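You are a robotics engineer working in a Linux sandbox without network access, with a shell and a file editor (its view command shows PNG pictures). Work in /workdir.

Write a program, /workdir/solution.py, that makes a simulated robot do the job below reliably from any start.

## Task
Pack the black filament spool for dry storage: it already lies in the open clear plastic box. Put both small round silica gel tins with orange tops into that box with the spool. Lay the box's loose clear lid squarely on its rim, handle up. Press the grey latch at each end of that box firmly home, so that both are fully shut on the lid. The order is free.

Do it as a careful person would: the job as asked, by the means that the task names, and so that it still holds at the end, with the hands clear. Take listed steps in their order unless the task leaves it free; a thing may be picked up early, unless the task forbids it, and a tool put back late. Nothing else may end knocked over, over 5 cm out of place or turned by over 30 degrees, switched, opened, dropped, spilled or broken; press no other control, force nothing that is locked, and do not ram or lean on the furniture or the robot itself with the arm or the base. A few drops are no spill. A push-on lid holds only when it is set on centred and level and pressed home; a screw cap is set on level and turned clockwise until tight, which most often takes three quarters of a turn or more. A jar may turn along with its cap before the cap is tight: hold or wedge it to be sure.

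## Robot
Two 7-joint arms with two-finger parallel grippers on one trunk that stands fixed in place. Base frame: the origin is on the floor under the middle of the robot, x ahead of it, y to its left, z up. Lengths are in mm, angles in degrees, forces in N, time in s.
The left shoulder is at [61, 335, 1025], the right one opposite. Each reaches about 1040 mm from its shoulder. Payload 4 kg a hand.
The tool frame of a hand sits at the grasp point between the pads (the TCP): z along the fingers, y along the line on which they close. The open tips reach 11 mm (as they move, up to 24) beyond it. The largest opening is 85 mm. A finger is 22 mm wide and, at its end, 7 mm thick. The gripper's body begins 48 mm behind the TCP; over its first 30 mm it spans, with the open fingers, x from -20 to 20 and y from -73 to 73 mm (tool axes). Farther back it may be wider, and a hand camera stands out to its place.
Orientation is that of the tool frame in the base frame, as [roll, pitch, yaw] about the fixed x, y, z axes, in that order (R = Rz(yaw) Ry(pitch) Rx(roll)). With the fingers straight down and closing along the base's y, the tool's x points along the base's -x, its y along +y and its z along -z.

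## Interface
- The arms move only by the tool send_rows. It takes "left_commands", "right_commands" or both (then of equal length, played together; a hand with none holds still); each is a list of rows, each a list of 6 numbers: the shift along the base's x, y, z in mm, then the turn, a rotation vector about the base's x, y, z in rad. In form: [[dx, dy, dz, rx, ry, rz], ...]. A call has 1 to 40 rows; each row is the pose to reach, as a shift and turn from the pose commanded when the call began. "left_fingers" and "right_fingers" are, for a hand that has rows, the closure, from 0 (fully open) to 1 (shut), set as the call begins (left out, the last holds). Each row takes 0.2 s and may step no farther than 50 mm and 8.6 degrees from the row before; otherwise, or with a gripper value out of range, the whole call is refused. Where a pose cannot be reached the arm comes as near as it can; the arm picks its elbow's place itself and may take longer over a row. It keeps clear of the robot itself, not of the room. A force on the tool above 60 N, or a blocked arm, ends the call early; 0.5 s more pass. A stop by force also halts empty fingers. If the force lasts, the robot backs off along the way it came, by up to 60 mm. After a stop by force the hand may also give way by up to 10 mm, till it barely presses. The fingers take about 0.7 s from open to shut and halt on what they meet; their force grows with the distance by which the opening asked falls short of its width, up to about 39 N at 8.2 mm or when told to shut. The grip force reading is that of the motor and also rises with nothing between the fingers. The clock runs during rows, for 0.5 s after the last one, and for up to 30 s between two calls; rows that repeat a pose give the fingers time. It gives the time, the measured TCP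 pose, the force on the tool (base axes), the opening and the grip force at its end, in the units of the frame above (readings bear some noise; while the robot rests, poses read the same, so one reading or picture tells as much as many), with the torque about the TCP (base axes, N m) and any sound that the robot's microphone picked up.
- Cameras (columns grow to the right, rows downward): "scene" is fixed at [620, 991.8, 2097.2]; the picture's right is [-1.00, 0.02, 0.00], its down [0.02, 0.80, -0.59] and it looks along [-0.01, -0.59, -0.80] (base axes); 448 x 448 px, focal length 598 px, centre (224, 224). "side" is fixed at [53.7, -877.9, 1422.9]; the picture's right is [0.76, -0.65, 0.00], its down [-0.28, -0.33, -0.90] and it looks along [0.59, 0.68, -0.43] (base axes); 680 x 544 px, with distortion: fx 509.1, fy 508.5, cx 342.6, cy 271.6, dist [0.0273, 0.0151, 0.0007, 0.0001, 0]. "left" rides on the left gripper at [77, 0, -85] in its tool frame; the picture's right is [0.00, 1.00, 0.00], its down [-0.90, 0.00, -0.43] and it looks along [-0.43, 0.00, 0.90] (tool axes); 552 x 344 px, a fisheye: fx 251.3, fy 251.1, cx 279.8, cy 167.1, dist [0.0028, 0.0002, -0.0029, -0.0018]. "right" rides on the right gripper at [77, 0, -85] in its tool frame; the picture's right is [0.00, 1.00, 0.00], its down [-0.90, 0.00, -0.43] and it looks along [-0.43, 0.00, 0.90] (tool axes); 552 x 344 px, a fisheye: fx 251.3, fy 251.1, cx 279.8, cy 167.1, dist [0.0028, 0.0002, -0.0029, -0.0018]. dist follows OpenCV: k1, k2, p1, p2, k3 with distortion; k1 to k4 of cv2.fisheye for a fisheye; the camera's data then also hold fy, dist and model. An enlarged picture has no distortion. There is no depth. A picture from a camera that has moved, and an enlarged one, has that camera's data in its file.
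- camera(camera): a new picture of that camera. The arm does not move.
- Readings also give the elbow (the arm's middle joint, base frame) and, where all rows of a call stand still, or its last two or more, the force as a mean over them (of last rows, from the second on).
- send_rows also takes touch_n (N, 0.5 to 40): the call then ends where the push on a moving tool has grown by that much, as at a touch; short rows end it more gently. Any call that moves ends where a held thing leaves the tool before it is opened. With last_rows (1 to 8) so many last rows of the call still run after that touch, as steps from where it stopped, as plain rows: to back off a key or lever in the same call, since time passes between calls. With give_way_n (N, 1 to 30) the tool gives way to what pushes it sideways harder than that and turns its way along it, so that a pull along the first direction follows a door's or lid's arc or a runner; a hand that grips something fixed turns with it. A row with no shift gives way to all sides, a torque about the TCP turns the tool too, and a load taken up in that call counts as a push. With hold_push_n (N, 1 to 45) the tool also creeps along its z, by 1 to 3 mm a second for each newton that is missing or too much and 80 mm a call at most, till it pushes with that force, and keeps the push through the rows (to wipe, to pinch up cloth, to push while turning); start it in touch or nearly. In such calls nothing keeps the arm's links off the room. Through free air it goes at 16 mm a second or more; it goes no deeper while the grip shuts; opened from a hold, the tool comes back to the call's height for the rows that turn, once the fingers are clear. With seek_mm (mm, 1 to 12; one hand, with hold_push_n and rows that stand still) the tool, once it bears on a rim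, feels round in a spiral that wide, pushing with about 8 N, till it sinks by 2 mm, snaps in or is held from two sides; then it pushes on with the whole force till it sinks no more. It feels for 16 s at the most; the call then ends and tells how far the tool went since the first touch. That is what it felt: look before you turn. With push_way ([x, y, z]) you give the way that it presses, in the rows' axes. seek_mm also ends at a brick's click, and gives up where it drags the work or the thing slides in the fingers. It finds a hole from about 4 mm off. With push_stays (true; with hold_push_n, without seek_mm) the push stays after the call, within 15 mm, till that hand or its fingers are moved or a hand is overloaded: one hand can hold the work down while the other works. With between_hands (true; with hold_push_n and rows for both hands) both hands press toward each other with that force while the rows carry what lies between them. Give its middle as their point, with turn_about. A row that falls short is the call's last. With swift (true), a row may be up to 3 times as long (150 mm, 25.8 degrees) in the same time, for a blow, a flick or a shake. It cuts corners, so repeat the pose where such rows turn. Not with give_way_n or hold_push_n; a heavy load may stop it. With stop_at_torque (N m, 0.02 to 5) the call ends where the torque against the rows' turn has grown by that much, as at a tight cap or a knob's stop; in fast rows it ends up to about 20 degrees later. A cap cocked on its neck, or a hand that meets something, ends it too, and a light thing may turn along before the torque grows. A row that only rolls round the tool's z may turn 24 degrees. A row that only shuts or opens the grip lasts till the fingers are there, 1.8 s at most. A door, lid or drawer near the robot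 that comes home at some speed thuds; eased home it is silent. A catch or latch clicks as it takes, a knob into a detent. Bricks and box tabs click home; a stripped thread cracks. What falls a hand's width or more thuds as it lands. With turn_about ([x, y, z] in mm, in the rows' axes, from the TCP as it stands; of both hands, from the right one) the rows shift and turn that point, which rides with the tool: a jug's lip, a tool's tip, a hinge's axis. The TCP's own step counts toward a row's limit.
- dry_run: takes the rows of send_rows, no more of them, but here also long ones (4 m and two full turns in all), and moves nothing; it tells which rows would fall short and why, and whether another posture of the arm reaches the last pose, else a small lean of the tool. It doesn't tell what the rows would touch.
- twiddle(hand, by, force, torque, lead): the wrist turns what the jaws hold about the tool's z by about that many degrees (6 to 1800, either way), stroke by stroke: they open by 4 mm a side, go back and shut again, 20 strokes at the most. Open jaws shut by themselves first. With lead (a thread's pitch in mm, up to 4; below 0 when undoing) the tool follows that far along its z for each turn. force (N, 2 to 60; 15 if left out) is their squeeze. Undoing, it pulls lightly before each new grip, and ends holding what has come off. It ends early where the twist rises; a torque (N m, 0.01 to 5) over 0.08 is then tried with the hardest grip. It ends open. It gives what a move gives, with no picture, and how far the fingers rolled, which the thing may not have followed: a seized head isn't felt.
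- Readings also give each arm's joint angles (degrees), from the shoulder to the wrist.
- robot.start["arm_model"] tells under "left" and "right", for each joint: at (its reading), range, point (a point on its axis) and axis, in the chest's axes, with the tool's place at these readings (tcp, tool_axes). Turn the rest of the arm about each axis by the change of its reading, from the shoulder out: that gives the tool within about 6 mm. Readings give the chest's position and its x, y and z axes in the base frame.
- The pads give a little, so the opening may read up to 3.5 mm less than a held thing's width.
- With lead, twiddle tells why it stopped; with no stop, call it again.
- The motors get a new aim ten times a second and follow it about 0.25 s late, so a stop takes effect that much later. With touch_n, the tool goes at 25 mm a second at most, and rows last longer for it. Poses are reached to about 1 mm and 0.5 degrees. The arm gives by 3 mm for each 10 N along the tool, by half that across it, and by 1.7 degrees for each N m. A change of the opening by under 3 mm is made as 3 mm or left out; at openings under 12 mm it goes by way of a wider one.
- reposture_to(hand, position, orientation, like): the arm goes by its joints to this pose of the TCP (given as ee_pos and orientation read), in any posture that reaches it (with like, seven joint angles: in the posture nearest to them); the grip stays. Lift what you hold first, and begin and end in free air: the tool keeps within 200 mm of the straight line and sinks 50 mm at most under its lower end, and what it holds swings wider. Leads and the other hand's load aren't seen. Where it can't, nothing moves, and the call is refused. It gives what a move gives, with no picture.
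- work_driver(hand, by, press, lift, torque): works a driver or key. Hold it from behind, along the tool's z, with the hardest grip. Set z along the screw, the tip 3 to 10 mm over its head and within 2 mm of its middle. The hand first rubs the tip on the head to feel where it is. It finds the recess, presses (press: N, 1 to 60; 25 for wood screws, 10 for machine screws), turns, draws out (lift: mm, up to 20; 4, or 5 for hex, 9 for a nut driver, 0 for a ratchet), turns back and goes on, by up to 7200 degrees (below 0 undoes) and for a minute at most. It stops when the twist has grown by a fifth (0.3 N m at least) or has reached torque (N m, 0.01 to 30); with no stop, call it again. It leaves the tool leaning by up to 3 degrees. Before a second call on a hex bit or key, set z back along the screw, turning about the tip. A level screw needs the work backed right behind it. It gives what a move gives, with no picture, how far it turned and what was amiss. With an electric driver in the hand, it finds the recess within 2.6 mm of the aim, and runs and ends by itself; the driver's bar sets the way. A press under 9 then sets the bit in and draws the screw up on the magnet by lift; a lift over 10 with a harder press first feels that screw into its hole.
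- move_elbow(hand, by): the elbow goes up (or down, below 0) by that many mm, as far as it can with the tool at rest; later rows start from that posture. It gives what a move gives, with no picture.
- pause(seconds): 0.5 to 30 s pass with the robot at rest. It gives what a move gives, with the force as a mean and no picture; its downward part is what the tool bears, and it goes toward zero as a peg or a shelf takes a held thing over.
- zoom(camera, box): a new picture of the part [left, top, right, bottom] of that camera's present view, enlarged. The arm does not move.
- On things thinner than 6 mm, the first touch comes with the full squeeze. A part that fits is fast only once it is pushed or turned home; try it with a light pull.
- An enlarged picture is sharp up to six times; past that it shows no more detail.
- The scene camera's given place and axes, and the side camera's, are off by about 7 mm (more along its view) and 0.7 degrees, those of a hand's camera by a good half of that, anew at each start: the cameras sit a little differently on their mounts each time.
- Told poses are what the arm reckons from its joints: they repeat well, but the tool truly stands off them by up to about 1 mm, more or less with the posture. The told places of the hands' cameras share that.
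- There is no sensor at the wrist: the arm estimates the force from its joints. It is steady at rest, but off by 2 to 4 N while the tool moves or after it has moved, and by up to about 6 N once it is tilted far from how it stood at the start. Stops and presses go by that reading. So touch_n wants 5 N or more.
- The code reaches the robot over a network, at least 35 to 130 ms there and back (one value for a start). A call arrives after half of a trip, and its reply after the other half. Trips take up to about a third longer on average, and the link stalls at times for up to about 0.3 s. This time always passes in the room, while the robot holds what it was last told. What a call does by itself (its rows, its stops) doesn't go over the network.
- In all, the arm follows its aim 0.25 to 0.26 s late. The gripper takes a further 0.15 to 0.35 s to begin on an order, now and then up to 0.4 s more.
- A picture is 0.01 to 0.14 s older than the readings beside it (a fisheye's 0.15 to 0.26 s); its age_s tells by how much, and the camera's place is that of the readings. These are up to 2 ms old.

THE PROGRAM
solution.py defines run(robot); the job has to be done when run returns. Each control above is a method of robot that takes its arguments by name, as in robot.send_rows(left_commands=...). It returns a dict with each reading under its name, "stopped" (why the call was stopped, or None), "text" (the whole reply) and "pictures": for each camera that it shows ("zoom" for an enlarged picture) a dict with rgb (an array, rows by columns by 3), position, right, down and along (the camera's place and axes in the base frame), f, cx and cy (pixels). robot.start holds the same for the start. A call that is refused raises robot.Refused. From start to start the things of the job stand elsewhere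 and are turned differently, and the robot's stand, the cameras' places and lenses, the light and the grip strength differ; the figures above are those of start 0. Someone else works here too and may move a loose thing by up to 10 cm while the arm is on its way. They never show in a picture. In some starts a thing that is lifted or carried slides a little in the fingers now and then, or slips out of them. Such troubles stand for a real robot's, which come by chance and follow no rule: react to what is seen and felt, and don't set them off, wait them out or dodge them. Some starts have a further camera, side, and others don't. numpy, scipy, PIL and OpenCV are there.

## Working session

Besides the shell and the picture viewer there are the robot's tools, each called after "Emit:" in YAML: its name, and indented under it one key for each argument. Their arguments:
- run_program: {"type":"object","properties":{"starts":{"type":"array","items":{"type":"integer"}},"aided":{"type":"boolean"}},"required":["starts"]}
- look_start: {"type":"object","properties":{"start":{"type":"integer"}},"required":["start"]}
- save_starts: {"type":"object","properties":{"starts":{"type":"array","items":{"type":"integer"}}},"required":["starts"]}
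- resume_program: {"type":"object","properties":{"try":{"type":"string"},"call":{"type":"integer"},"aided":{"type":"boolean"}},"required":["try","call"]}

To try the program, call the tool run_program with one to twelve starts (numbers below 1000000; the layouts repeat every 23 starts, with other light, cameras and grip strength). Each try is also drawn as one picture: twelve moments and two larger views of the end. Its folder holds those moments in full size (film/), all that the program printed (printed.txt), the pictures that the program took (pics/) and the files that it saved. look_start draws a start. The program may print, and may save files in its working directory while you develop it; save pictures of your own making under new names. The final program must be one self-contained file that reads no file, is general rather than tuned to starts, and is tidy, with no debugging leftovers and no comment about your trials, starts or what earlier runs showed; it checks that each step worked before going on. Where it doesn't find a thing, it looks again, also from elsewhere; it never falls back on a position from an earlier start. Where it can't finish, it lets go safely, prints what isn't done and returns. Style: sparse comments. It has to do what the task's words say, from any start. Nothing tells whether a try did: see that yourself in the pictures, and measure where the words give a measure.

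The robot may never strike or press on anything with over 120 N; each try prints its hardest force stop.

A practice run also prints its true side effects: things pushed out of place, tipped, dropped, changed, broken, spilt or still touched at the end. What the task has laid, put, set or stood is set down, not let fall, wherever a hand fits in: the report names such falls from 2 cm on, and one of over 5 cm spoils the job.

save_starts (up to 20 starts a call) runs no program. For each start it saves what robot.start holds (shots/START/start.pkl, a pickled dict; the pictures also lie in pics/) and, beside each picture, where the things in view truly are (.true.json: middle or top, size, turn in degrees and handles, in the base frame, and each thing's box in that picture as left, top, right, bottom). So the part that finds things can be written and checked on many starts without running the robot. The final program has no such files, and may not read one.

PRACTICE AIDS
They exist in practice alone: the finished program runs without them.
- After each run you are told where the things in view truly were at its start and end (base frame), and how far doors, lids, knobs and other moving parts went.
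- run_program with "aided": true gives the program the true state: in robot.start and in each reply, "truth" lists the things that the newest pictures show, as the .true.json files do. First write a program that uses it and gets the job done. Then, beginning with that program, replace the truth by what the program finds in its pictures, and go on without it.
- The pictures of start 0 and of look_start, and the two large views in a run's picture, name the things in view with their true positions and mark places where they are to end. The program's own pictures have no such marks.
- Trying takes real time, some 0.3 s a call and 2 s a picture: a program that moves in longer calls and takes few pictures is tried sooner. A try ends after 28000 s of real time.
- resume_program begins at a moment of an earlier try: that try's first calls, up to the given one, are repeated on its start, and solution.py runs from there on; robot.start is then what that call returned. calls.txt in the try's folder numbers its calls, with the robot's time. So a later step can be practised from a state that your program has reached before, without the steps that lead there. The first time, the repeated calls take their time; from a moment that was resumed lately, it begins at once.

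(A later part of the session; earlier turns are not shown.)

```bash
cd /workdir/dev; cat parts/d_job.py
```

```text
TIN_OPENING, LID_OPENING, SLIDE_OPENING, HANDLE_WIDTH = 74, 24, 36, 9


def tip_depth(lean, opening):
    """How far the fingers' lowest corner lies under the tool point."""
    reach = 26.5 - 14 * (opening / 85.0) ** 2.5
    return reach * np.cos(np.radians(lean)) + 12 * abs(np.sin(np.radians(lean)))


def way_out(T, slant, rise):
    """The tool pose that much higher: up to slant mm of it along the fingers, the rest straight up."""
    return raised(drawn_back(T, T[2, 3] + min(rise, slant)), T[2, 3] + rise)


def pinch(slope, swing, upper):
    """In the lid's frame: one finger under the handle and one over it, reaching in from the short end."""
    T = pose(turn=(-slope, 0, 0)) @ pose(turn=(0, 0, -swing)) @ pose(turn=(-90, 0, 0)) @ pose(turn=(0, 0, 90 * (upper + 1)))
    return shifted(T, (-np.clip(1.2 * swing, -20, 20), HANDLE_Y, HANDLE_Z) - 8 * T[:3, 2])


def cheapest(routes):
    return min((r for r in routes if r), key=lambda r: r.cost, default=None)


class Job:
    def __init__(self, robot):
        self.drive, self.eyes = Drive(robot), Eyes(robot)
        self.arms = [Arm(self.drive, side) for side in SIDES]
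        self.lidded = self.seated = self.pressed = self.troubled = False
        self.stands, self.stowed, self.layings = [], [], 0

    def front(self):
        """The least x in the box's frame at which a thing is known to stand on the desk."""
        return min([apply(inverse(self.eyes.box), place)[0] for place in self.stands] + [-FLOOR_HALF[0]])

    def depth(self, place):
        return apply(inverse(self.eyes.box), place)[0] - self.front()

    def obstacles(self, tins=()):
        things = [(*tin.foot[:2], TIN_RADIUS, DESK + tin.height + FLOOR) for tin in tins]
        if self.eyes.spool is not None:
            things.append((*self.eyes.spool[:2], SPOOL_RADIUS, DESK + SPOOL_TOP))
        return Obstacles(self.eyes.box, things, self.lidded)

    def nearest(self, point):
        return min(self.arms, key=lambda arm: np.linalg.norm(point - arm.model.shoulder))

    def begin(self, route, opening, load=((0, 0, 0),)):
        """Takes the other hand out of the way of the route and of a load, given in the tool's frame, then starts on it."""
        worker, arm = route.arm, self.arms[route.arm is self.arms[0]]
        chain = [worker.aim, *route.poses]
        chain = [between(A, B, k / 4) for A, B in zip(chain, chain[1:]) for k in range(1, 5)]
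        wrists = np.array([apply(T, (0, 0, -worker.model.hand_length)) for T in chain])
        points = np.concatenate([apply(T, [(0, 0, -140), *load]) for T in chain]
                                + [wrists + s * (worker.model.shoulder + 250 * UP - wrists) for s in (0, 0.25, 0.5)])

        def room(T):
            return np.linalg.norm(apply(T, [(0, 0, -d) for d in (0, 100, 200, 290)])[:, None] - points, axis=-1).min()

        if room(arm.aim) < 250:
            shoulder = arm.model.shoulder
            places = [tool((*(shoulder + radius * towards(np.sign(shoulder[1]) * turn))[:2], TRAVEL + 80), heading, 10)
                      for radius in (340, 440, 540) for turn in (0, 20, 40, 60) for heading in range(0, 360, 60)]
            way = arm.best_route([Route([T], max(0, 290 - room(T)) + apart(arm.aim, T)[0] / 80 + apart(arm.aim, T)[1] / 30)
                                  for T in places], self.obstacles())
            note('park', arm.side, way and (way.poses[0], room(way.poses[0]), way.posture))  # DEBUG
            if way:
                arm.begin(way)
        worker.begin(route, opening)

    def views(self, arm, target, distance, turns=(0,)):
        """Pictures of the target from about that distance, one for each turn from the arm's line that can be reached."""
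        line, views = bearing(target - arm.model.shoulder), []
        for turn in turns:
            routes = []
            for scale, slant, share in itertools.product((1, 0.85, 1.15), (0, 12, 24, 36, 48), (1, 0.7, 0.4)):
                heading = line + share * turn
                ray = np.sin(np.radians(slant)) * towards(heading) - np.cos(np.radians(slant)) * UP
                T = tool((0, 0, 0), heading, slant + CAMERA_LEAN - 8)
                T = shifted(T, target - scale * distance * ray - apply(T, CAMERA[:3, 3]))
                if T[2, 3] > TRAVEL - 40:
                    routes.append(Route([T], 40 * abs(scale - 1) + slant / 3 + (1 - share) * abs(turn) / 2))
            route = arm.best_route(routes, self.obstacles())
            note('view', arm.side, target, turn, route and (route.poses[0], route.cost, route.posture))  # DEBUG
            if route:
                self.begin(route, 85)
                views.append(self.eyes.look(arm.side, arm.width))
        return views

    def study_box(self, arm=None):
        """Finds the open box and measures it with a hand's camera. Gives the pictures."""
        eyes = self.eyes
        for eyes.box in eyes.box_guesses():
            viewer = arm or self.nearest(eyes.box[:3, 3])
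            views = self.views(viewer, apply(eyes.box, RIM * UP), 400)
            box, score = eyes.sight_box(views[0], eyes.box[:3, 3], 220) if views else (None, 0.0)
            if score > 0.3:
                eyes.box = box
                if viewer.side not in eyes.calibrated:
                    views += self.views(viewer, apply(box, RIM * UP), 400, (-45, 45))
                if eyes.fit_box(views, viewer.side):
                    return views
        eyes.box = None
        raise Trouble('the box was not found')

    def survey_tins(self):
        """The tins that can be found, inside the box and outside it: by their orange tops, or else as overturned ones."""
        eyes, seen, patches = self.eyes, [], []
        eyes.tins = list(self.stowed)
        for view in self.study_box():
            eyes.add_tins(eyes.sight_tins(view, eyes.box[:3, 3], 650))
        guesses = eyes.tin_guesses()
        while len(eyes.tins) < 2 and (guess := next(guesses, None)) is not None:
            if all(np.linalg.norm(guess - place) > 45 for place in seen + [tin.foot for tin in eyes.tins]):
                seen.append(guess)
                for view in self.views(self.nearest(guess), guess, 480):
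                    eyes.add_tins(eyes.sight_tins(view, guess, 300))
                    patches += eyes.sight_overturned(view, guess, 300)
        patches = sorted((patch for patch in patches if self.depth(patch.foot) > -25), key=lambda patch: -patch.score)
        for patch, aside in itertools.product(patches[:6], (0, 110)):
            if len(eyes.tins) < 2 and all(patch.distance(tin.foot) > 35 for tin in eyes.tins):
                target = patch.foot + aside * towards(bearing(patch.foot - eyes.box[:3, 3]))
                for view in self.views(self.nearest(target), target, 400):
                    eyes.add_tins(eyes.sight_overturned(view, patch.foot, 40))
        return eyes.tins

    def tin_grips(self, arm, tin, obstacles, spots, packing):
        """Costs, slants of the way in and tool poses for taking the tin and for setting it on one of the spots."""
        def shafts(bases, headings, grip, slant, opening, wanted):
            """The grip at each base and heading, and the cost of going out: slant mm along the fingers, then up."""
            turns = np.array([flat(0, 0, 0, h) for h in headings])
            rises = np.r_[0, 20, np.linspace(45, TRAVEL - 30 - bases[0][2] - grip[2, 3], 10)]
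            shaft = np.array([way_out(grip, slant, z) for z in rises])
            poses = np.array([pose(base) for base in bases])[:, None, None] @ (turns[:, None] @ shaft)
            room = hand_clearance(poses, opening, obstacles).min(-1)
            tin_room = obstacles((poses @ inverse(grip) @ (0, 0, TIN_HEIGHT / 2, 1))[..., :3])
            free = (not packing) | (tin_room.min(-1) > np.minimum(TIN_RADIUS + 5, tin_room[..., 0] - 2))
            stretch = abs(arm.model.stretch(poses) - 0.68).max(-1)
            costs = 1.5 * np.maximum(0, wanted - room) + 200 * np.maximum(0, stretch - 0.24)
            return poses[:, :, 0], np.where(free & (room > 6) & (stretch < 0.305), costs, np.inf)

        line, coarse = bearing(tin.foot - arm.model.shoulder), np.arange(0, 360, 15)
        fine = np.arange(0, 360, 7.5) if tin.axis is None else tin.axis + np.array([78, 90, 102, -78, -90, -102])
        for lean in (0, 10, 20, 30, 40, 50, 58, -10, -20, -30, -40):
            grip = tool((-12 * np.sin(np.radians(lean)), 0, tip_depth(lean, tin.width) + 1), 0, lean)
            starts = [(slant, *shafts([tin.foot], fine, grip, slant, TIN_OPENING, 20)) for slant in ((0, 35, 70) if lean else (0,))]
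            if not any(np.isfinite(costs).any() for _, _, costs in starts):
                continue
            tip = (lean - np.clip(lean, -25, 30)) * packing
            edge = np.array([np.sign(tip) * TIN_RADIUS, 0, 0])
            setting = pose(edge, (0, tip, 0)) @ pose(-edge) @ grip
            places, place_costs = shafts([s for s, _ in spots], coarse, setting, np.inf, tin.width + 14, 25)
            place_costs += np.array([cost for _, cost in spots])[:, None] + abs(lean - 10) / 5 + abs(tip) / 4
            for slant, (picks,), (pick_costs,) in starts:
                for pick, heading, cost in zip(picks, fine, pick_costs):
                    costs = cost + place_costs + abs(wrap(coarse - heading)) / 20 + abs(wrap(heading - line)) / 25 + slant / 5
                    for k in np.argsort(costs.min(0))[:7:2]:
                        if np.isfinite(costs[:, k].min()):
                            yield costs[:, k].min(), slant, pick, places[costs[:, k].argmin(), k]

    def low_way(self, pick, place, obstacles):
        """Three poses that carry a tin close over the desk, straight or round a corner."""
        start, end = shifted(pick, 24 * UP), shifted(place, 24 * UP)
        way, axes = (end - start)[:3, 3], self.eyes.box[:3, 1::-1].T
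        corners = [shifted(T, s * axis * (way @ axis)) for axis in axes for T, s in ((start, 1), (end, -1))]
        for corner in (between(start, end, 0.5), *corners):
            poses = np.array([start, *row_poses(start, [corner, end], 35)])
            room = obstacles(poses[:, :3, 3]) - TIN_RADIUS
            if hand_clearance(poses, 50, obstacles).min() > 8 and room.min() > min(12, room[0] - 2):
                return start, corner, end
        return None

    def tin_routes(self, arm, tin, obstacles, spots):
        packing = self.eyes.in_box(spots[0][0])
        for cost, slant, pick, place in sorted(self.tin_grips(arm, tin, obstacles, spots, packing), key=lambda g: g[0])[:400]:
            lifted, height = way_out(pick, slant, max(35, slant)), DESK + RIM + 60
            way = (lifted, raised(lifted, height), drawn_back(place, height)) if packing else self.low_way(pick, place, obstacles)
            if way:
                down = [way_out(pick, slant, z) for z in (TRAVEL - 30 - pick[2, 3], 70, 35, 0)]
                yield Route([*down, shifted(pick, 5 * UP), *way, place, drawn_back(place, TRAVEL - 30)],
                            cost + 30 * (arm is not self.nearest(tin.foot)))

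    def tin_plan(self, tin, others, spots):
        """The best way to carry the tin to one of the spots, each given with a cost of its own."""
        obstacles = self.obstacles(others)
        spots = [(s, cost) for s, cost in spots if obstacles(s + 10 * UP) > TIN_RADIUS + 20]
        best = None
        for arm in sorted(self.arms, key=lambda arm: tin.distance(arm.model.shoulder)):
            if spots and not (best and best.cost < 45):
                routes = itertools.islice(self.tin_routes(arm, tin, obstacles, spots), 120)
                best = cheapest([best, arm.best_route(routes, obstacles, bend=28)])
        return best

    def tin_route(self, tin, others):
        """Into the box; from the desk's edge or an awkward place, first low over the desk to a better one."""
        eyes, front = self.eyes, self.front()
        grid = [apply(eyes.box, (x, y, FLOOR)) for x in range(-75, 101, 25) for y in range(-150, 151, 25)]
        spots = [(s, 0 if any(eyes.in_box(t.foot) for t in others) else 20 - np.linalg.norm(s - eyes.spool) / 12) for s in grid]

        def packing(tin):
            route = self.tin_plan(tin, others, spots)
            return route, (route.cost + 0.3 * max(0, 160 - self.depth(tin.foot)) if route else np.inf)

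        direct, cost = packing(tin)
        if cost < 30 or direct and not tin.upright:
            return direct
        end = np.sign(apply(inverse(eyes.box), np.mean([tin.foot, *self.stands], 0))[1])
        inland, along = [(front + d, end * 395, 0) for d in (160, 120, 80)], [(front, y, 0) for y in range(-200, 401, 100)]
        for places in (inland,) if direct and direct.cost < 75 else (inland, along):
            stops = [(s, packing(Tin(s))[1]) for s in apply(eyes.box, places)]
            relay = self.tin_plan(tin, others, [(s, c + tin.distance(s) / 40) for s, c in stops if c < cost - 20])
            if relay and relay.cost < cost + 30:
                return relay
        return direct

    def move_tin(self, route, tin):
        eyes, arm = self.eyes, route.arm
        note('tin route', arm.side, route.cost, route.posture, [(T, 180 - tilt_of(T)) for T in route.poses[[3, -2]]])  # DEBUG
        self.begin(route, TIN_OPENING)
        if eyes.follow_box() is not None:
            raise Trouble('the box was moved')
        _, near, *ends, across, place, out = route.poses
        arm.move(near, rest=3)
        seen = eyes.sight_tins(eyes.look(arm.side, arm.width), tin.foot, 60, 0.15) if tin.upright else [tin]
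        if not seen or tin.distance(seen[0].foot) > 12:
            raise Trouble('the tin is not where it was seen')
        near, nearer, pick, loose, lifted, onward = (shifted(T, seen[0].foot - tin.foot) for T in (near, *ends))
        arm.move(near, nearer, pick, step=10, touch=12)
        if arm.at[2, 3] > pick[2, 3] + 5:
            raise Trouble('the fingers met something on their way to the tin')
        arm.grasp(tin.width, TIN_OPENING, 5.5)
        arm.move(loose, lifted, step=10)
        SPILL(self, arm, route, tin)  # DEBUG
        packing = eyes.in_box(place[:3, 3])
        arm.move(onward, across, step=35 if packing else 20, rest=2)
        motion = eyes.follow_box() if packing else None
        if motion is not None:
            across, place, out = motion @ np.array([across, place, out])
        if packing:
            arm.move(across, drawn_back(place, place[2, 3] + 28), step=35)
        arm.move(shifted(place, -UP), step=5, touch=8)
        note('placed', arm.width, arm.at[:3, 3] - place[:3, 3], arm.force)  # DEBUG
        if arm.at[2, 3] > place[2, 3] + 19:
            raise Trouble('something is in the way of the tin')
        arm.release(tin.width + 14)
        if packing and not tin.upright:
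            self.stowed.append(Tin(apply(place @ inverse(pick), tin.foot), 1.0, tin.axis, upright=False))
        arm.move(drawn_back(place, place[2, 3] + 90), out, step=30)

    def pack_tins(self):
        """Moves a tin that is still outside. Tells whether both are in the box."""
< truncated lines 254-268 >
..., with the hand that is to take it."""
        eyes = self.eyes
        for guess in eyes.lid_guesses():
            arm = self.nearest(guess)
            if arm.side not in eyes.calibrated:
                self.study_box(arm)
            views = self.views(arm, guess, 480)
            lid, score = eyes.sight_lid(views[0], guess, 250) if views else (None, 0.0)
            if score > 0.3 and eyes.fit_lid(views + self.views(arm, lid[:3, 3], 480, (30,)), lid):
                return
        eyes.lid = None
        raise Impasse('the lid was not found')

    def check_lid(self, arm):
        """Makes sure from where the hand now is that the lid has not been moved."""
        eyes = self.eyes
        view = eyes.look(arm.side, arm.width)
        lid, score = eyes.sight_lid(view, eyes.lid[:3, 3], 130)
        if score > match(view, lid_blocks(), refine([view], lid_blocks(), eyes.lid), 450) + 0.05 and offset(eyes.lid, lid) > 10:
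            eyes.lid = lid
            raise Trouble('the lid was moved')

    def lid_gap(self, lid):
        """How far the lid is from the box and its latches, seen from above."""
        x, y = apply(inverse(self.eyes.box) @ lid, outline(LID_HALF, count=21))[:, :2].T
        return min(slab_distance([abs(x) - BOX_HALF[0], abs(y) - BOX_HALF[1]]).min(),
                   slab_distance([abs(x) - LATCH_HALF, abs(y) - PIVOT_Y - 54]).min())

    def lid_turn(self):
        """The turn that would bring the lid's handle to the desk's front."""
        return wrap(yaw_of(self.eyes.box) - 90 - yaw_of(self.eyes.lid))

    def slide_routes(self, arm):
        """Ways to slide the lid beside the box with its handle to the front; it is turned where its corners are free."""
        box, lid, obstacles, routes = self.eyes.box, self.eyes.lid, self.obstacles(), []
        y = np.sign(apply(inverse(box), lid[:3, 3])[1]) * (FLOOR_HALF[1] + 20 + np.hypot(*LID_HALF))
        turn, out, home = self.lid_turn(), self.front() + 65, self.front() + 180
        turns = [(turn, 1), (turn - 360 * np.sign(turn), 1)] + [(turn, share) for share in (0.5, 0.3) if abs(turn) > 90]
        for (angle, share), lean, roll in itertools.product(turns, (0, 15, 30, 42), (90, 270)):
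            hold = tool((0, HANDLE_Y, HANDLE_Z + 3), 270, lean) @ flat(0, 0, 0, roll)
            yaws = yaw_of(lid) - yaw_of(box) + np.linspace(0, angle * share, 7)
            stops = [box @ flat(out if abs(turn) > 15 else home, y, 5, yaw) for yaw in yaws]
            last = box @ flat(home if share == 1 else out, y, 5, yaws[-1])
            held = [L @ hold for L in (lid, shifted(lid, 5 * UP), *stops, last)]
            poses = np.array([drawn_back(held[0], TRAVEL - 20), held[0] @ BACK, *held, held[-1] @ BACK])
            column = np.array(row_poses(poses[0], poses[1:], 40))
            if abs(angle) < 225 and hand_clearance(column, SLIDE_OPENING, obstacles).min() > 12:
                routes.append(Route(poses, lean / 3 + abs(angle) / 20 + 60 * (1 - share)
                                    + 200 * max(0, arm.model.stretch(poses).max() - 0.94), hold=hold))
        return routes

    def slide_lid(self):
        route = cheapest(arm.best_route(self.slide_routes(arm), self.obstacles()) for arm in self.arms)
        if not route:
            raise Impasse('the lid is out of reach')
        arm, (_, near, pick, *slide, _) = route.arm, route.poses
        note('slide route', arm.side, route.cost, route.posture, 180 - tilt_of(pick), list(route.poses))  # DEBUG
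        self.begin(route, SLIDE_OPENING)
        self.check_lid(arm)
        self.take_handle(arm, near, pick, SLIDE_OPENING)
        arm.move(*slide, step=10, touch=10)
        note('slid', arm.at, arm.width, arm.force)  # DEBUG
        arm.move(raised(arm.aim, pick[2, 3]), step=3)
        arm.release(SLIDE_OPENING)
        self.eyes.lid = arm.aim @ inverse(route.hold)
        arm.move(arm.aim @ BACK, step=15)
        arm.rise()

    def take_handle(self, arm, near, pick, opening):
        arm.move(shifted(near, 40 * UP))
        arm.move(near, pick, step=8, touch=12, rest=1)
        if apart(arm.at, pick)[0] > 6:
            raise Trouble('the fingers met something on their way to the handle')
        arm.grasp(HANDLE_WIDTH, opening, HANDLE_WIDTH)

    def lid_routes(self, arm):
        """Ways to carry the lid to the rim; it rises only once it is drawn out from under what stands behind it."""
        box, lid, obstacles = self.eyes.box, self.eyes.lid, self.obstacles()
        local = apply(inverse(box), lid[:3, 3])
        away = box[:3, 1] * np.sign(local[1]) if abs(local[1]) > BOX_HALF[1] else box[:3, 0] * np.sign(local[0])
        aside = next((d for d in range(0, 150, 10) if self.lid_gap(shifted(lid, d * away)) > 25), 150) * away
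        back = -box[:3, 0] * (abs(local[1]) > BOX_HALF[1] and not self.lidded)
        behind = apply(inverse(box) @ lid, outline(LID_HALF))[:, 0].max() - BOX_HALF[0]
        carry, routes = DESK + RIM + 55, []
        for swing, upper, flip, slack in itertools.product(range(-50, 51, 10), (1, -1), (0, 180), (0, 20)):
            slope = 26 + 0.0048 * swing ** 2
            hold, reach = pinch(slope, swing, upper), pinch(slope + 4, swing, upper)
            seat = box @ flat(0, 0, RIM - SKIRT, flip)
            lifted = shifted(lid, 22 * UP + 25 * back)
            clear = shifted(lid, 22 * UP + aside + max(25, behind - slack) * back)
            high, above = raised(clear, carry), raised(seat, carry)
            middle = between(high, above, 0.5)
            middle = shifted(middle, -70 * towards(bearing(middle[:3, 3] - arm.model.shoulder)))
            if self.lidded:
                clear = high = middle = above = raised(seat, lifted[2, 3])
            near = lid @ reach @ BACK
            poses = np.array([raised(near, TRAVEL - 20), near, lid @ reach]
                             + [L @ hold for L in (lifted, clear, high, middle, above, seat)] + [seat @ reach @ BACK])
            stretch = abs(arm.model.stretch(poses) - 0.68).max()
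            from_behind = abs(wrap(bearing(near[:3, 2]) - yaw_of(box))) > 70
            if stretch > 0.3 or (apart(lid, seat)[1] > 90 if self.lidded else from_behind):
                continue
            column = np.array([between(poses[a], poses[a + 1], k / 6) for a in (0, 1, 4) for k in range(7)])
            room = 40 if self.lidded else hand_clearance(column, LID_OPENING, obstacles).min()
            if room > 10:
                routes.append(Route(poses, 0.8 * max(0, 40 - room) + 200 * max(0, stretch - 0.24) + swing ** 2 / 120
                                    + slack + apart(lid, seat)[1] / 20 + 12 * (arm is not self.nearest(lid[:3, 3])),
                                    hold=hold, reach=reach, lean=(swing, upper, flip)))
        return routes

    def carry_lid(self, route):
        eyes, arm = self.eyes, route.arm
        note('lid route', arm.side, route.cost, route.posture, route.lean, list(route.poses))  # DEBUG
        self.begin(route, LID_OPENING, apply(inverse(route.hold), outline(LID_HALF - 100, count=3)))
        if not self.lidded:
            self.check_lid(arm)
        if eyes.follow_box() is not None:
            raise Trouble('the box was moved')
        _, near, pick, lifted, *carry, seat, _ = route.poses
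        self.take_handle(arm, near, pick, LID_OPENING)
        arm.move(lifted, step=5, rest=2, touch=20)
        if apart(arm.at, lifted)[0] > 8:
            raise Trouble('the lid does not come up')
        self.lidded, self.seated, eyes.lid = True, False, seat @ inverse(route.hold)
        arm.move(*carry, step=20, rest=2)
        motion = eyes.follow_box()
        if motion is not None:
            seat = motion @ seat
            arm.move(motion @ arm.aim, step=15)
        seat = seat @ SPOIL()  # DEBUG
        self.seated = self.seat_lid(arm, seat)
        self.layings, self.drive.clicks = self.layings + 1, 0
        arm.move(arm.aim @ inverse(route.hold) @ route.reach, step=5)
        arm.release(LID_OPENING)
        eyes.lid = arm.aim @ inverse(route.reach)
        arm.move(arm.aim @ BACK, step=15)
        arm.rise()

    def seat_lid(self, arm, seat):
        """Lowers the lid till it touches and rubs it round on the rim. Tells whether its skirt has dropped over."""
        box = self.eyes.box
        arm.move(shifted(seat, 22 * UP), step=8, rest=2)
        arm.move(shifted(seat, -2 * UP), step=4, touch=7, rest=2)
        note('touched', arm.at[:3, 3] - seat[:3, 3], arm.force)  # DEBUG
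        if arm.at[2, 3] > seat[2, 3] + 19:
            raise Trouble('something is in the way of the lid')
        for radius in (8, 12):
            steps = np.arange(40)
            spiral = radius * np.minimum(1, np.minimum((steps + 1) / 10, (39 - steps) / 6))
            chain = [box @ flat(*(r * towards(k * 360 / 13))[:2], 0, r / 8 * np.sin(k * np.pi / 4)) @ inverse(box) @ arm.aim
                     for k, r in enumerate(spiral)]
            self.drive.play({arm: chain}, hold_push_n=6, push_way=[0, 0, -1])
            arm.aim = arm.at
            note('seat', radius, arm.at[:3, 3] - seat[:3, 3], arm.width)  # DEBUG
            if arm.at[2, 3] < seat[2, 3] + 2.5:
                return arm.at[2, 3] > seat[2, 3] - 6
        return False

    def lay_lid(self):
        """Lays the lid on the box or lays it anew; a lid that cannot be taken as it lies is first slid round."""
        if not self.lidded:
            if self.troubled:
                self.study_box()
            self.find_lid()
        ready = self.lidded or abs(self.lid_turn()) < 55
        route = ready and cheapest(arm.best_route(self.lid_routes(arm), self.obstacles()) for arm in self.arms)
        if route:
            self.carry_lid(route)
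        elif self.lidded:
            raise Impasse('the lid is out of reach')
        else:
            self.slide_lid()

    def study_closed_box(self):
        eyes = self.eyes
        arm = self.nearest(apply(eyes.lid, (0, HANDLE_Y, 0)))
        views = self.views(arm, apply(eyes.box, RIM * UP), 400, (30, -30))
        if not views:
            raise Impasse('the box cannot be looked at')
        if self.pressed:
            eyes.box = fit(views, eyes.latches(), eyes.box, 12)
        if not eyes.fit_lid_on_box(views):
            self.lidded, eyes.lid = False, None
            raise Trouble('the lid is not on the box')

    def latch_routes(self, arm, end):
        hinge, routes = self.eyes.box @ latch_frame(end, 0), []
        inward = hinge[:3, 1]
        obstacles = Obstacles(self.eyes.box, lidded=True, latches=())
        for turn, lean, along in itertools.product((0, -15, 15, -30, 30, -42, 42, -52, 52, -62, 62), (56, 64, 72), (0, -35, 35)):
            T = tool((0, 0, 0), bearing(inward) + turn, lean)
            corners = apply(T, [(11, y, 25) for y in (-8, 8)])
            tip = corners[np.argmax(corners @ inward)]
            arc = [shifted(T, apply(self.eyes.box @ latch_frame(end, a), (along, -2, 37)) - tip)
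                   for a in (105, 90, 75, 60, 45, 30, 15, 3)]
            near = shifted(arc[0], -45 * inward - 25 * T[:3, 2])
            poses = np.array([raised(near, TRAVEL - 20), near] + arc)
            stretch = arm.model.stretch(poses).max()
            balls = hand_balls(0)
            balls = balls[balls[:, 2] < -30]
            room = (obstacles(np.array([apply(P, balls[:, :3]) for P in poses])) - balls[:, 3]).min()
            if room > 5:
                routes.append(Route(poses, abs(turn) / 4 + abs(lean - 72) / 5 + abs(along) / 4 + 200 * max(0, stretch - 0.93)
                                    + max(0, 20 - room), inward=inward, end=end))
        return routes

    def press_latches(self):
        """Swings both latches up and presses them home against each other."""
        options = [[arm.best_route(self.latch_routes(arm, end), self.obstacles()) for arm, end in zip(self.arms, ends)]
                   for ends in ((1, -1), (-1, 1))]
        routes = min((o for o in options if all(o)), key=lambda o: sum(r.cost for r in o), default=None)
        if not routes:
            raise Impasse('the latches are out of reach')
        for route in routes:
            note('latch route', route.arm.side, route.cost, route.posture)  # DEBUG
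            route.arm.begin(route, 0)
        if self.eyes.follow_box() is not None:
            raise Trouble('the box was moved')
        for route in routes:
            route.arm.move(route.poses[1])
            route.arm.move(route.poses[2], step=15, rest=3)
            route.idle = route.arm.force
        for route in routes:
            route.arm.move(*route.poses[3:], step=6, rest=3, touch=12)
            self.eyes.angles[route.end], self.pressed = 15, True
        for _ in range(20):
            stopped = self.drive.play({r.arm: [shifted(r.arm.aim, 2 * r.inward)] * 3 for r in routes})
            pushes = [(r.idle - r.arm.force) @ r.inward for r in routes]
            if min(pushes) > 15 or max(pushes) > 25 or stopped:
                break
        note('press', pushes, sum((r.arm.at - r.poses[-1])[:3, 3] @ r.inward for r in routes), self.drive.clicks)  # DEBUG
        self.drive.play({r.arm: [shifted(r.arm.aim, -d * r.inward) for d in (4, 10, 20, 35, 55, 70, 70)] for r in routes})
        for arm in self.arms:
            arm.trail = []
        for route in routes:
            route.arm.move(route.poses[0], step=25)

    def close_box(self):
        """Takes the next step towards the shut box. Tells whether both latches have clicked home on the lid."""
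        eyes, drive = self.eyes, self.drive
        if self.pressed and drive.clicks >= 2:
            return True
        if self.lidded:
            self.study_closed_box()
        if self.lidded and offset(eyes.box, eyes.lid) < 18 and (self.seated or self.layings > 2) or self.pressed and drive.clicks:
            self.press_latches()
            self.seated = drive.clicks > 0
            return drive.clicks >= 2
        self.lay_lid()
        return False

    def attempt(self, step, times):
        """Repeats a step till it tells that it is done; after trouble the hands back off first."""
        self.troubled, impasses = False, 0
        for _ in range(times):
            try:
                if step():
                    return True
            except Trouble as trouble:
                print(f'{str(trouble).capitalize()}.')
                self.troubled = True
                for arm in self.arms:
                    arm.withdraw()
                impasses += isinstance(trouble, Impasse)
                if impasses == 2:
                    break
        return False


def run(robot):
    job = Job(robot)
    if not job.attempt(job.pack_tins, 20):
        print('Not done: the tins are not both in the box.')
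    if job.eyes.box is None or not job.attempt(job.close_box, 14):
        print('Not done: ' + ('' if job.seated else 'the lid does not lie squarely on the box, and ') + 'the latches are not both shut.')
```

```bash
cd /workdir/dev; sed -n 250,272p parts/d_job.py; cat parts/a_geom.py parts/b_eyes.py; cat parts/z_debug.py
```

```text
        arm.move(drawn_back(place, place[2, 3] + 90), out, step=30)

    def pack_tins(self):
        """Moves a tin that is still outside. Tells whether both are in the box."""
        tins = self.survey_tins()
        outside = [tin for tin in tins if not self.eyes.in_box(tin.foot)]
        self.stands += [tin.foot for tin in outside if tin.upright]
        outside.sort(key=lambda tin: (tin.upright, -self.depth(tin.foot) - abs(apply(inverse(self.eyes.box), tin.foot)[1])))
        for tin in outside:
            route = self.tin_route(tin, [other for other in tins if other is not tin])
            if route:
                self.move_tin(route, tin)
                return False
        if outside or len(tins) < 2:
            raise Impasse('a tin is out of reach' if outside else 'a tin was not found')
        return True

    def find_lid(self):
        """Finds the lid on the desk and measures it from above, with the hand that is to take it."""
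        eyes = self.eyes
        for guess in eyes.lid_guesses():
            arm = self.nearest(guess)
            if arm.side not in eyes.calibrated:
"""Puts both silica gel tins into the storage box, lays the lid on and presses both latches home."""
import itertools

import cv2
import numpy as np
from scipy.linalg import block_diag
from scipy.ndimage import gaussian_filter1d, minimum_filter, minimum_filter1d
from scipy.spatial.transform import Rotation

# Box frame: origin under its middle, x across, y along. Lid frame: likewise, with the handle at -y.
DESK = 740.0
BOX_HALF = np.array([166.5, 244.0])
FLOOR_HALF = np.array([142.5, 215.0])
RIM, FLOOR = 240.0, 4.0
PIVOT_Y, PIVOT_Z, LATCH_HALF, LATCH_OPEN = 252.0, 200.0, 85.5, 70.0
LID_HALF = np.array([171.5, 249.0])
SKIRT, LID_TOP = 12.0, 15.0
HANDLE_Y, HANDLE_Z, POST = -100.0, 43.0, 50.0
TIN_RADIUS, TIN_HEIGHT = 24.0, 22.0
SPOOL_RADIUS, SPOOL_TOP = 100.0, 66.0
TRAVEL = DESK + RIM + 130
UP = np.array([0.0, 0.0, 1.0])
SIDES = ('left', 'right')


class Trouble(Exception):
    """A step did not work out."""


class Impasse(Trouble):
    """A step found nothing that it could do."""


class Shortfall(Trouble):
    """An arm could not reach a pose."""


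def pose(position=(0, 0, 0), turn=(0, 0, 0)):
    """A 4x4 pose from a position and a rotation vector in degrees."""
    T = np.eye(4)
    T[:3, :3] = Rotation.from_rotvec(turn, degrees=True).as_matrix()
    T[:3, 3] = position
    return T


def flat(x, y, z, yaw):
    return pose((x, y, z), (0, 0, yaw))


def tool(position, heading, lean, roll=0.0):
    """Fingers down, camera towards the heading, then the tips leant that way and rolled to its left."""
    return (flat(*position, heading) @ pose(turn=(roll, 0, 0)) @ pose(turn=(0, -lean, 0))
            @ np.diag([1.0, -1.0, -1.0, 1.0]))


def shifted(T, by):
    return pose(by) @ T


def raised(T, z):
    return shifted(T, (z - T[2, 3]) * UP)


def drawn_back(T, z):
    """The tool pose drawn back along its fingers to that height."""
    return shifted(T, T[:3, 2] * (z - T[2, 3]) / T[2, 2])


def apply(T, points):
    return np.asarray(points, float) @ T[:3, :3].T + T[:3, 3]


def inverse(T):
    return np.linalg.inv(T)


def yaw_of(T):
    return np.degrees(np.arctan2(T[1, 0], T[0, 0]))


def tilt_of(T):
    return np.degrees(np.arccos(np.clip(T[2, 2], -1, 1)))


def bearing(v):
    return np.degrees(np.arctan2(v[1], v[0]))


def towards(heading):
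    return np.array([np.cos(np.radians(heading)), np.sin(np.radians(heading)), 0.0])


def wrap(angle):
    return (angle + 180.0) % 360.0 - 180.0


def difference(A, B):
    """Shift and rotation vector (rad) from A to B; either may be a stack of poses."""
    turn = B[..., :3, :3] @ np.swapaxes(A[..., :3, :3], -1, -2)
    return B[..., :3, 3] - A[..., :3, 3], Rotation.from_matrix(turn).as_rotvec()


def apart(A, B):
    shift, turn = difference(A, B)
    return np.linalg.norm(shift, axis=-1), np.degrees(np.linalg.norm(turn, axis=-1))


def between(A, B, share):
    shift, turn = difference(A, B)
    T = np.array(A)
    T[..., :3, 3] += share * shift
    T[..., :3, :3] = Rotation.from_rotvec(share * turn).as_matrix() @ A[..., :3, :3]
    return T


def outline(half, z=0.0, count=9):
    along = np.linspace(-1, 1, count)
    unit = [(a, s) for s in (-1, 1) for a in along] + [(s, a) for s in (-1, 1) for a in along]
    return np.c_[np.array(unit) * half, np.full(len(unit), z)]


def latch_frame(end, angle):
    """In the box frame: origin on the hinge, y inward and z up the plate of the latch at that end."""
    return flat(0, end * PIVOT_Y, PIVOT_Z, 90 * (end + 1)) @ pose(turn=(angle, 0, 0))


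BACK = pose((0, 0, -50))
CAMERA_LEAN = 25.4
CAMERA = pose((77, 0, -85), (0, -CAMERA_LEAN, 0)) @ pose(turn=(0, 0, 90))



def facing(at, direction):
    """The pose, turned half round if its x points against that direction."""
    return at if at[:2, 0] @ direction[:2] >= 0 else at @ flat(0, 0, 0, 180)


def offset(A, B):
    """How far apart two poses of the box or the lid are at their worst corner, whichever way round they lie."""
    corners = outline(LID_HALF, count=2)
    return np.linalg.norm((apply(A, corners) - apply(facing(B, A[:3, 0]), corners))[:, :2], axis=1).max()


def handle_clarity(views, lid):
    edges = [Edges(view, handle_blocks(), lid, 1.0, 5) for view in views]
    return sum(abs(e.table[:, 9:12]).sum() / 3 for e in edges) / max(20, sum(e.weights.sum() for e in edges))


class Tin:
    """Where a tin stands and how clearly it was seen; for one on its edge, the heading of its axis."""

    def __init__(self, place, score=0.0, axis=None, upright=True):
        self.foot, self.score, self.axis, self.upright = np.array([*place[:2], DESK]), score, axis, upright
        self.height, self.width = (TIN_HEIGHT, 2 * TIN_RADIUS) if axis is None else (2 * TIN_RADIUS, TIN_HEIGHT)

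    def distance(self, place):
        return np.linalg.norm(self.foot[:2] - place[:2])


class Eyes:
    """Takes pictures and keeps what they have shown of the box, the spool, the tins and the lid."""

    def __init__(self, robot):
        self.robot = robot
        self.mounts = {name: Mount(3, 0.3) if name in SIDES else Mount(7, 0.7) for name in robot.start['pictures']}
        self.fixed = sorted(name for name in self.mounts if name not in SIDES)
        self.calibrated = set()
        self.box = self.box_in_scene = self.spool = self.lid = None
        self.tins, self.angles = [], {-1: LATCH_OPEN, 1: LATCH_OPEN}

    def look(self, camera, opening=None):
        reply = self.robot.camera(camera=camera)
        view = View(reply['pictures'][camera], self.mounts[camera], opening)
        if camera in SIDES and camera not in self.calibrated and opening > 84:
            view.mount.use_fingers(view)
        LOOKS.add(camera, reply)  # DEBUG
        return view

    def latches(self):
        return [b for end in (-1, 1) for b in latch_blocks(end, self.angles[end])]

    def sight_box(self, view, centre, half):
        blocks = box_blocks(self.angles)
        box, score = best_match(view, blocks, search(view, blocks, DESK, DESK + RIM, centre, half))
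        note('box seen', score and box, score)  # DEBUG
        return (facing(box, box[:3, 3]), score) if score > 0 else (None, 0.0)

    def box_guesses(self):
        if self.box is not None:
            yield self.box
        for camera in self.fixed:
            box, score = self.sight_box(self.look(camera), (650, 100), 550)
            if score > 0.3:
                self.box_in_scene = box if camera == 'scene' else self.box_in_scene
                yield box
        for heading in (0, 30, -30, 60, -60):
            yield flat(*(750 * towards(heading))[:2], DESK, heading)

    def fit_box(self, views, camera):
        """Fits the box, its latches and, the first time, that camera's mount. Tells whether every view agrees."""
        for end in (-1, 1):
            self.angles[end] = max(range(0, 91, 10), key=lambda angle: 0.1 * (angle == LATCH_OPEN) + np.mean(
                [match(view, latch_blocks(end, angle), self.box, 20) for view in views]))
        blocks, before = box_blocks(self.angles), views[0].mount.offset
        self.box = refine(views, blocks, fit(views, blocks, self.box), calibrate=len(views) > 2)
        note('box fit', camera, self.box, [match(view, blocks, self.box) for view in views], [match(view, self.latches(), self.box) for view in views], self.angles)  # DEBUG
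        if min(match(view, part, self.box) for view in views for part in (blocks, self.latches())) < 0.3:
            views[0].mount.offset = before
            return False
        if len(views) > 2:
            self.calibrated.add(camera)
        self.spool = find_spool(views[0], self.box)
        return True

    def follow_box(self):
        """Checks from the scene camera whether the box has been moved; if so, gives that motion."""
        if self.box_in_scene is None:
            return None
        view, latches, was = self.look('scene'), self.latches(), self.box_in_scene
        stayed = match(view, latches, refine([view], latches, was))
        likely = search(view, latches, DESK, DESK + PIVOT_Z + 20, was[:3, 3], 130, yaw_of(was) + np.arange(-24, 25, 2))
        now, score = best_match(view, latches, likely)
        note('follow', stayed, score, score and offset(was, now))  # DEBUG
        if score < max(0.5, stayed + 0.15) or offset(was, now) < 10:
            return None
        self.box_in_scene = facing(now, was[:3, 0])
        motion = self.box @ inverse(was) @ self.box_in_scene @ inverse(self.box)
        self.box, self.spool = motion @ self.box, apply(motion, self.spool)
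        return motion

    def in_box(self, point):
        return bool(np.all(abs(apply(inverse(self.box), point)[:2]) < FLOOR_HALF + 10))

    def sight_tins(self, view, centre, half, least=0.2):
        found = find_tins(view, np.array([*centre[:2], DESK + TIN_HEIGHT]), half)
        note('tins', [(top[:2], score) for top, score in found])  # DEBUG
        return [Tin(top, score) for top, score in found if score >= least]

    def sight_overturned(self, view, centre, half):
        return [Tin(*found, upright=False) for found in find_overturned(view, np.array([*centre[:2], DESK + TIN_RADIUS]), half)]

    def add_tins(self, tins):
        """Keeps the two clearest of these tins and those known."""
        found, self.tins = sorted(self.tins + tins, key=lambda tin: (tin.upright, tin.score), reverse=True), []
        for tin in found:
            if len(self.tins) < 2 and all(tin.distance(other.foot) > 35 for other in self.tins):
                self.tins.append(tin)

    def tin_guesses(self):
        for camera in self.fixed:
            yield from (tin.foot for tin in self.sight_tins(self.look(camera), self.box[:3, 3], 750, 0.1)[:3])
        for x, y in ((-50, 400), (-200, 300), (0, 130), (0, -130), (-200, 0), (-200, -300), (0, -450)):
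            yield apply(self.box, (x, y, 0))

    def sight_lid(self, view, centre, half):
        lid, score = best_match(view, lid_blocks(), search(view, lid_blocks(), DESK, DESK + LID_TOP + 3, centre, half), 450)
        note('lid seen', score and lid, score)  # DEBUG
        return lid, score

    def lid_guesses(self):
        if self.lid is not None:
            yield self.lid[:3, 3]
        found = [self.sight_lid(self.look(camera), self.box[:3, 3], 650) for camera in self.fixed]
        for lid, score in sorted(found, key=lambda f: -f[1]):
            if score > 0.15:
                yield lid[:3, 3]
        for x, y in ((0, -500), (0, 500), (-150, -750), (-150, 750), (-380, 0), (380, 0)):
            yield apply(self.box, (x, y, 0))

    def fit_lid(self, views, lid):
        """Fits the lid on the desk and turns it so that its handle is where the views show it. Tells whether they agree."""
        lid = fit(views, lid_blocks(), lid)
        (other, _), (clarity, lid) = sorted(((handle_clarity(views, at), at) for at in (lid, lid @ flat(0, 0, 0, 180))),
                                            key=lambda f: f[0])
        note('lid fit', lid, [match(view, lid_blocks(), lid, 450) for view in views], clarity, other)  # DEBUG
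        found = clarity > other + 0.08 and min(match(view, lid_blocks(), lid, 450) for view in views) > 0.28
        self.lid = lid if found else self.lid
        return found

    def fit_lid_on_box(self, views):
        """Fits the lid where it lies on the box. Tells whether it is there."""
        def score(at):
            return np.mean([match(view, blocks, at, 450) for view in views]) * (1 + handle_clarity(views, at))

        blocks, z = lid_blocks(), DESK + RIM - SKIRT
        likely = [raised(self.lid, z), *search(views[-1], blocks, z, z + LID_TOP + 3, self.box[:3, 3], 110)]
        found = [refine(views, blocks, fit(views, blocks, facing(at, self.lid[:3, 0])), ON_A_RIM) for at in likely]
        self.lid = max(found, key=lambda at: score(at) + 0.08 * (at is found[0]))
        note('lid on box', self.box, inverse(self.box) @ self.lid, tilt_of(self.lid), score(self.lid), handle_clarity(views, self.lid), offset(self.box, self.lid), self.angles)  # DEBUG
        return score(self.lid) > 0.55


import json, builtins, time, traceback
LOG = open('log.txt', 'w')
def fmt(v):
    if isinstance(v, np.ndarray) and v.shape == (4, 4): return '<%.1f %.1f %.1f |%.1f>' % (*v[:3, 3], yaw_of(v))
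    if isinstance(v, (list, tuple, np.ndarray)): return '[' + ' '.join(map(fmt, v)) + ']'
    if isinstance(v, (float, np.floating)): return ('%.2f' if abs(v) < 3 else '%.1f' if abs(v) < 50 else '%.0f') % v
    return str(v)
def note(*a):
    builtins.print('%5.0f' % LOOKS.t, *map(fmt, a), file=LOG, flush=True)
def print(*a):
    note('PRINT', *a); builtins.print('%.0f' % LOOKS.t, *[str(x)[:130] for x in a])
class Looks:
    log = []; t = 0; calls = 0
    def add(self, camera, reply):
        import sys
        keep = [o for o in reply.get('truth', []) if o['name'].startswith(('low storage', 'silica'))]
        tag = sys._getframe(3).f_code.co_name + '.' + sys._getframe(2).f_code.co_name
        self.log.append(dict(tag=tag, camera=camera, truth=keep, width=sys._getframe(1).f_locals['opening'], mount=[float(x) for x in sys._getframe(1).f_locals['view'].mount.offset]))
        json.dump(self.log, open('looks.json', 'w'))
        note('look#%d' % (len(self.log) - 1), 'call', self.calls, tag, camera, *[(o['name'][-5:], o.get('centre') or o.get('top'), o.get('yaw', ''), o.get('now', '')) for o in keep if o['name'] != 'low storage box'])
LOOKS = Looks()
def SPOIL(): return np.eye(4)
def SPILL(*a): pass
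plain_run = run
def run(robot):
    def spy(name):
        f = getattr(robot, name)
        def g(**kw):
            reply = f(**kw); LOOKS.t = reply.get('t', LOOKS.t); LOOKS.calls += 1
            extra = [l for l in reply.get('text', '').split('\n') if l.startswith('heard')]
            if extra or reply.get('stopped'): note('  >> call', LOOKS.calls, str(extra), str(reply['stopped'])[:80])
            return reply
        setattr(robot, name, g)
    for name in ('send_rows', 'reposture_to', 'camera'): spy(name)
    plain_run(robot)
    note('cpu', time.process_time())
```

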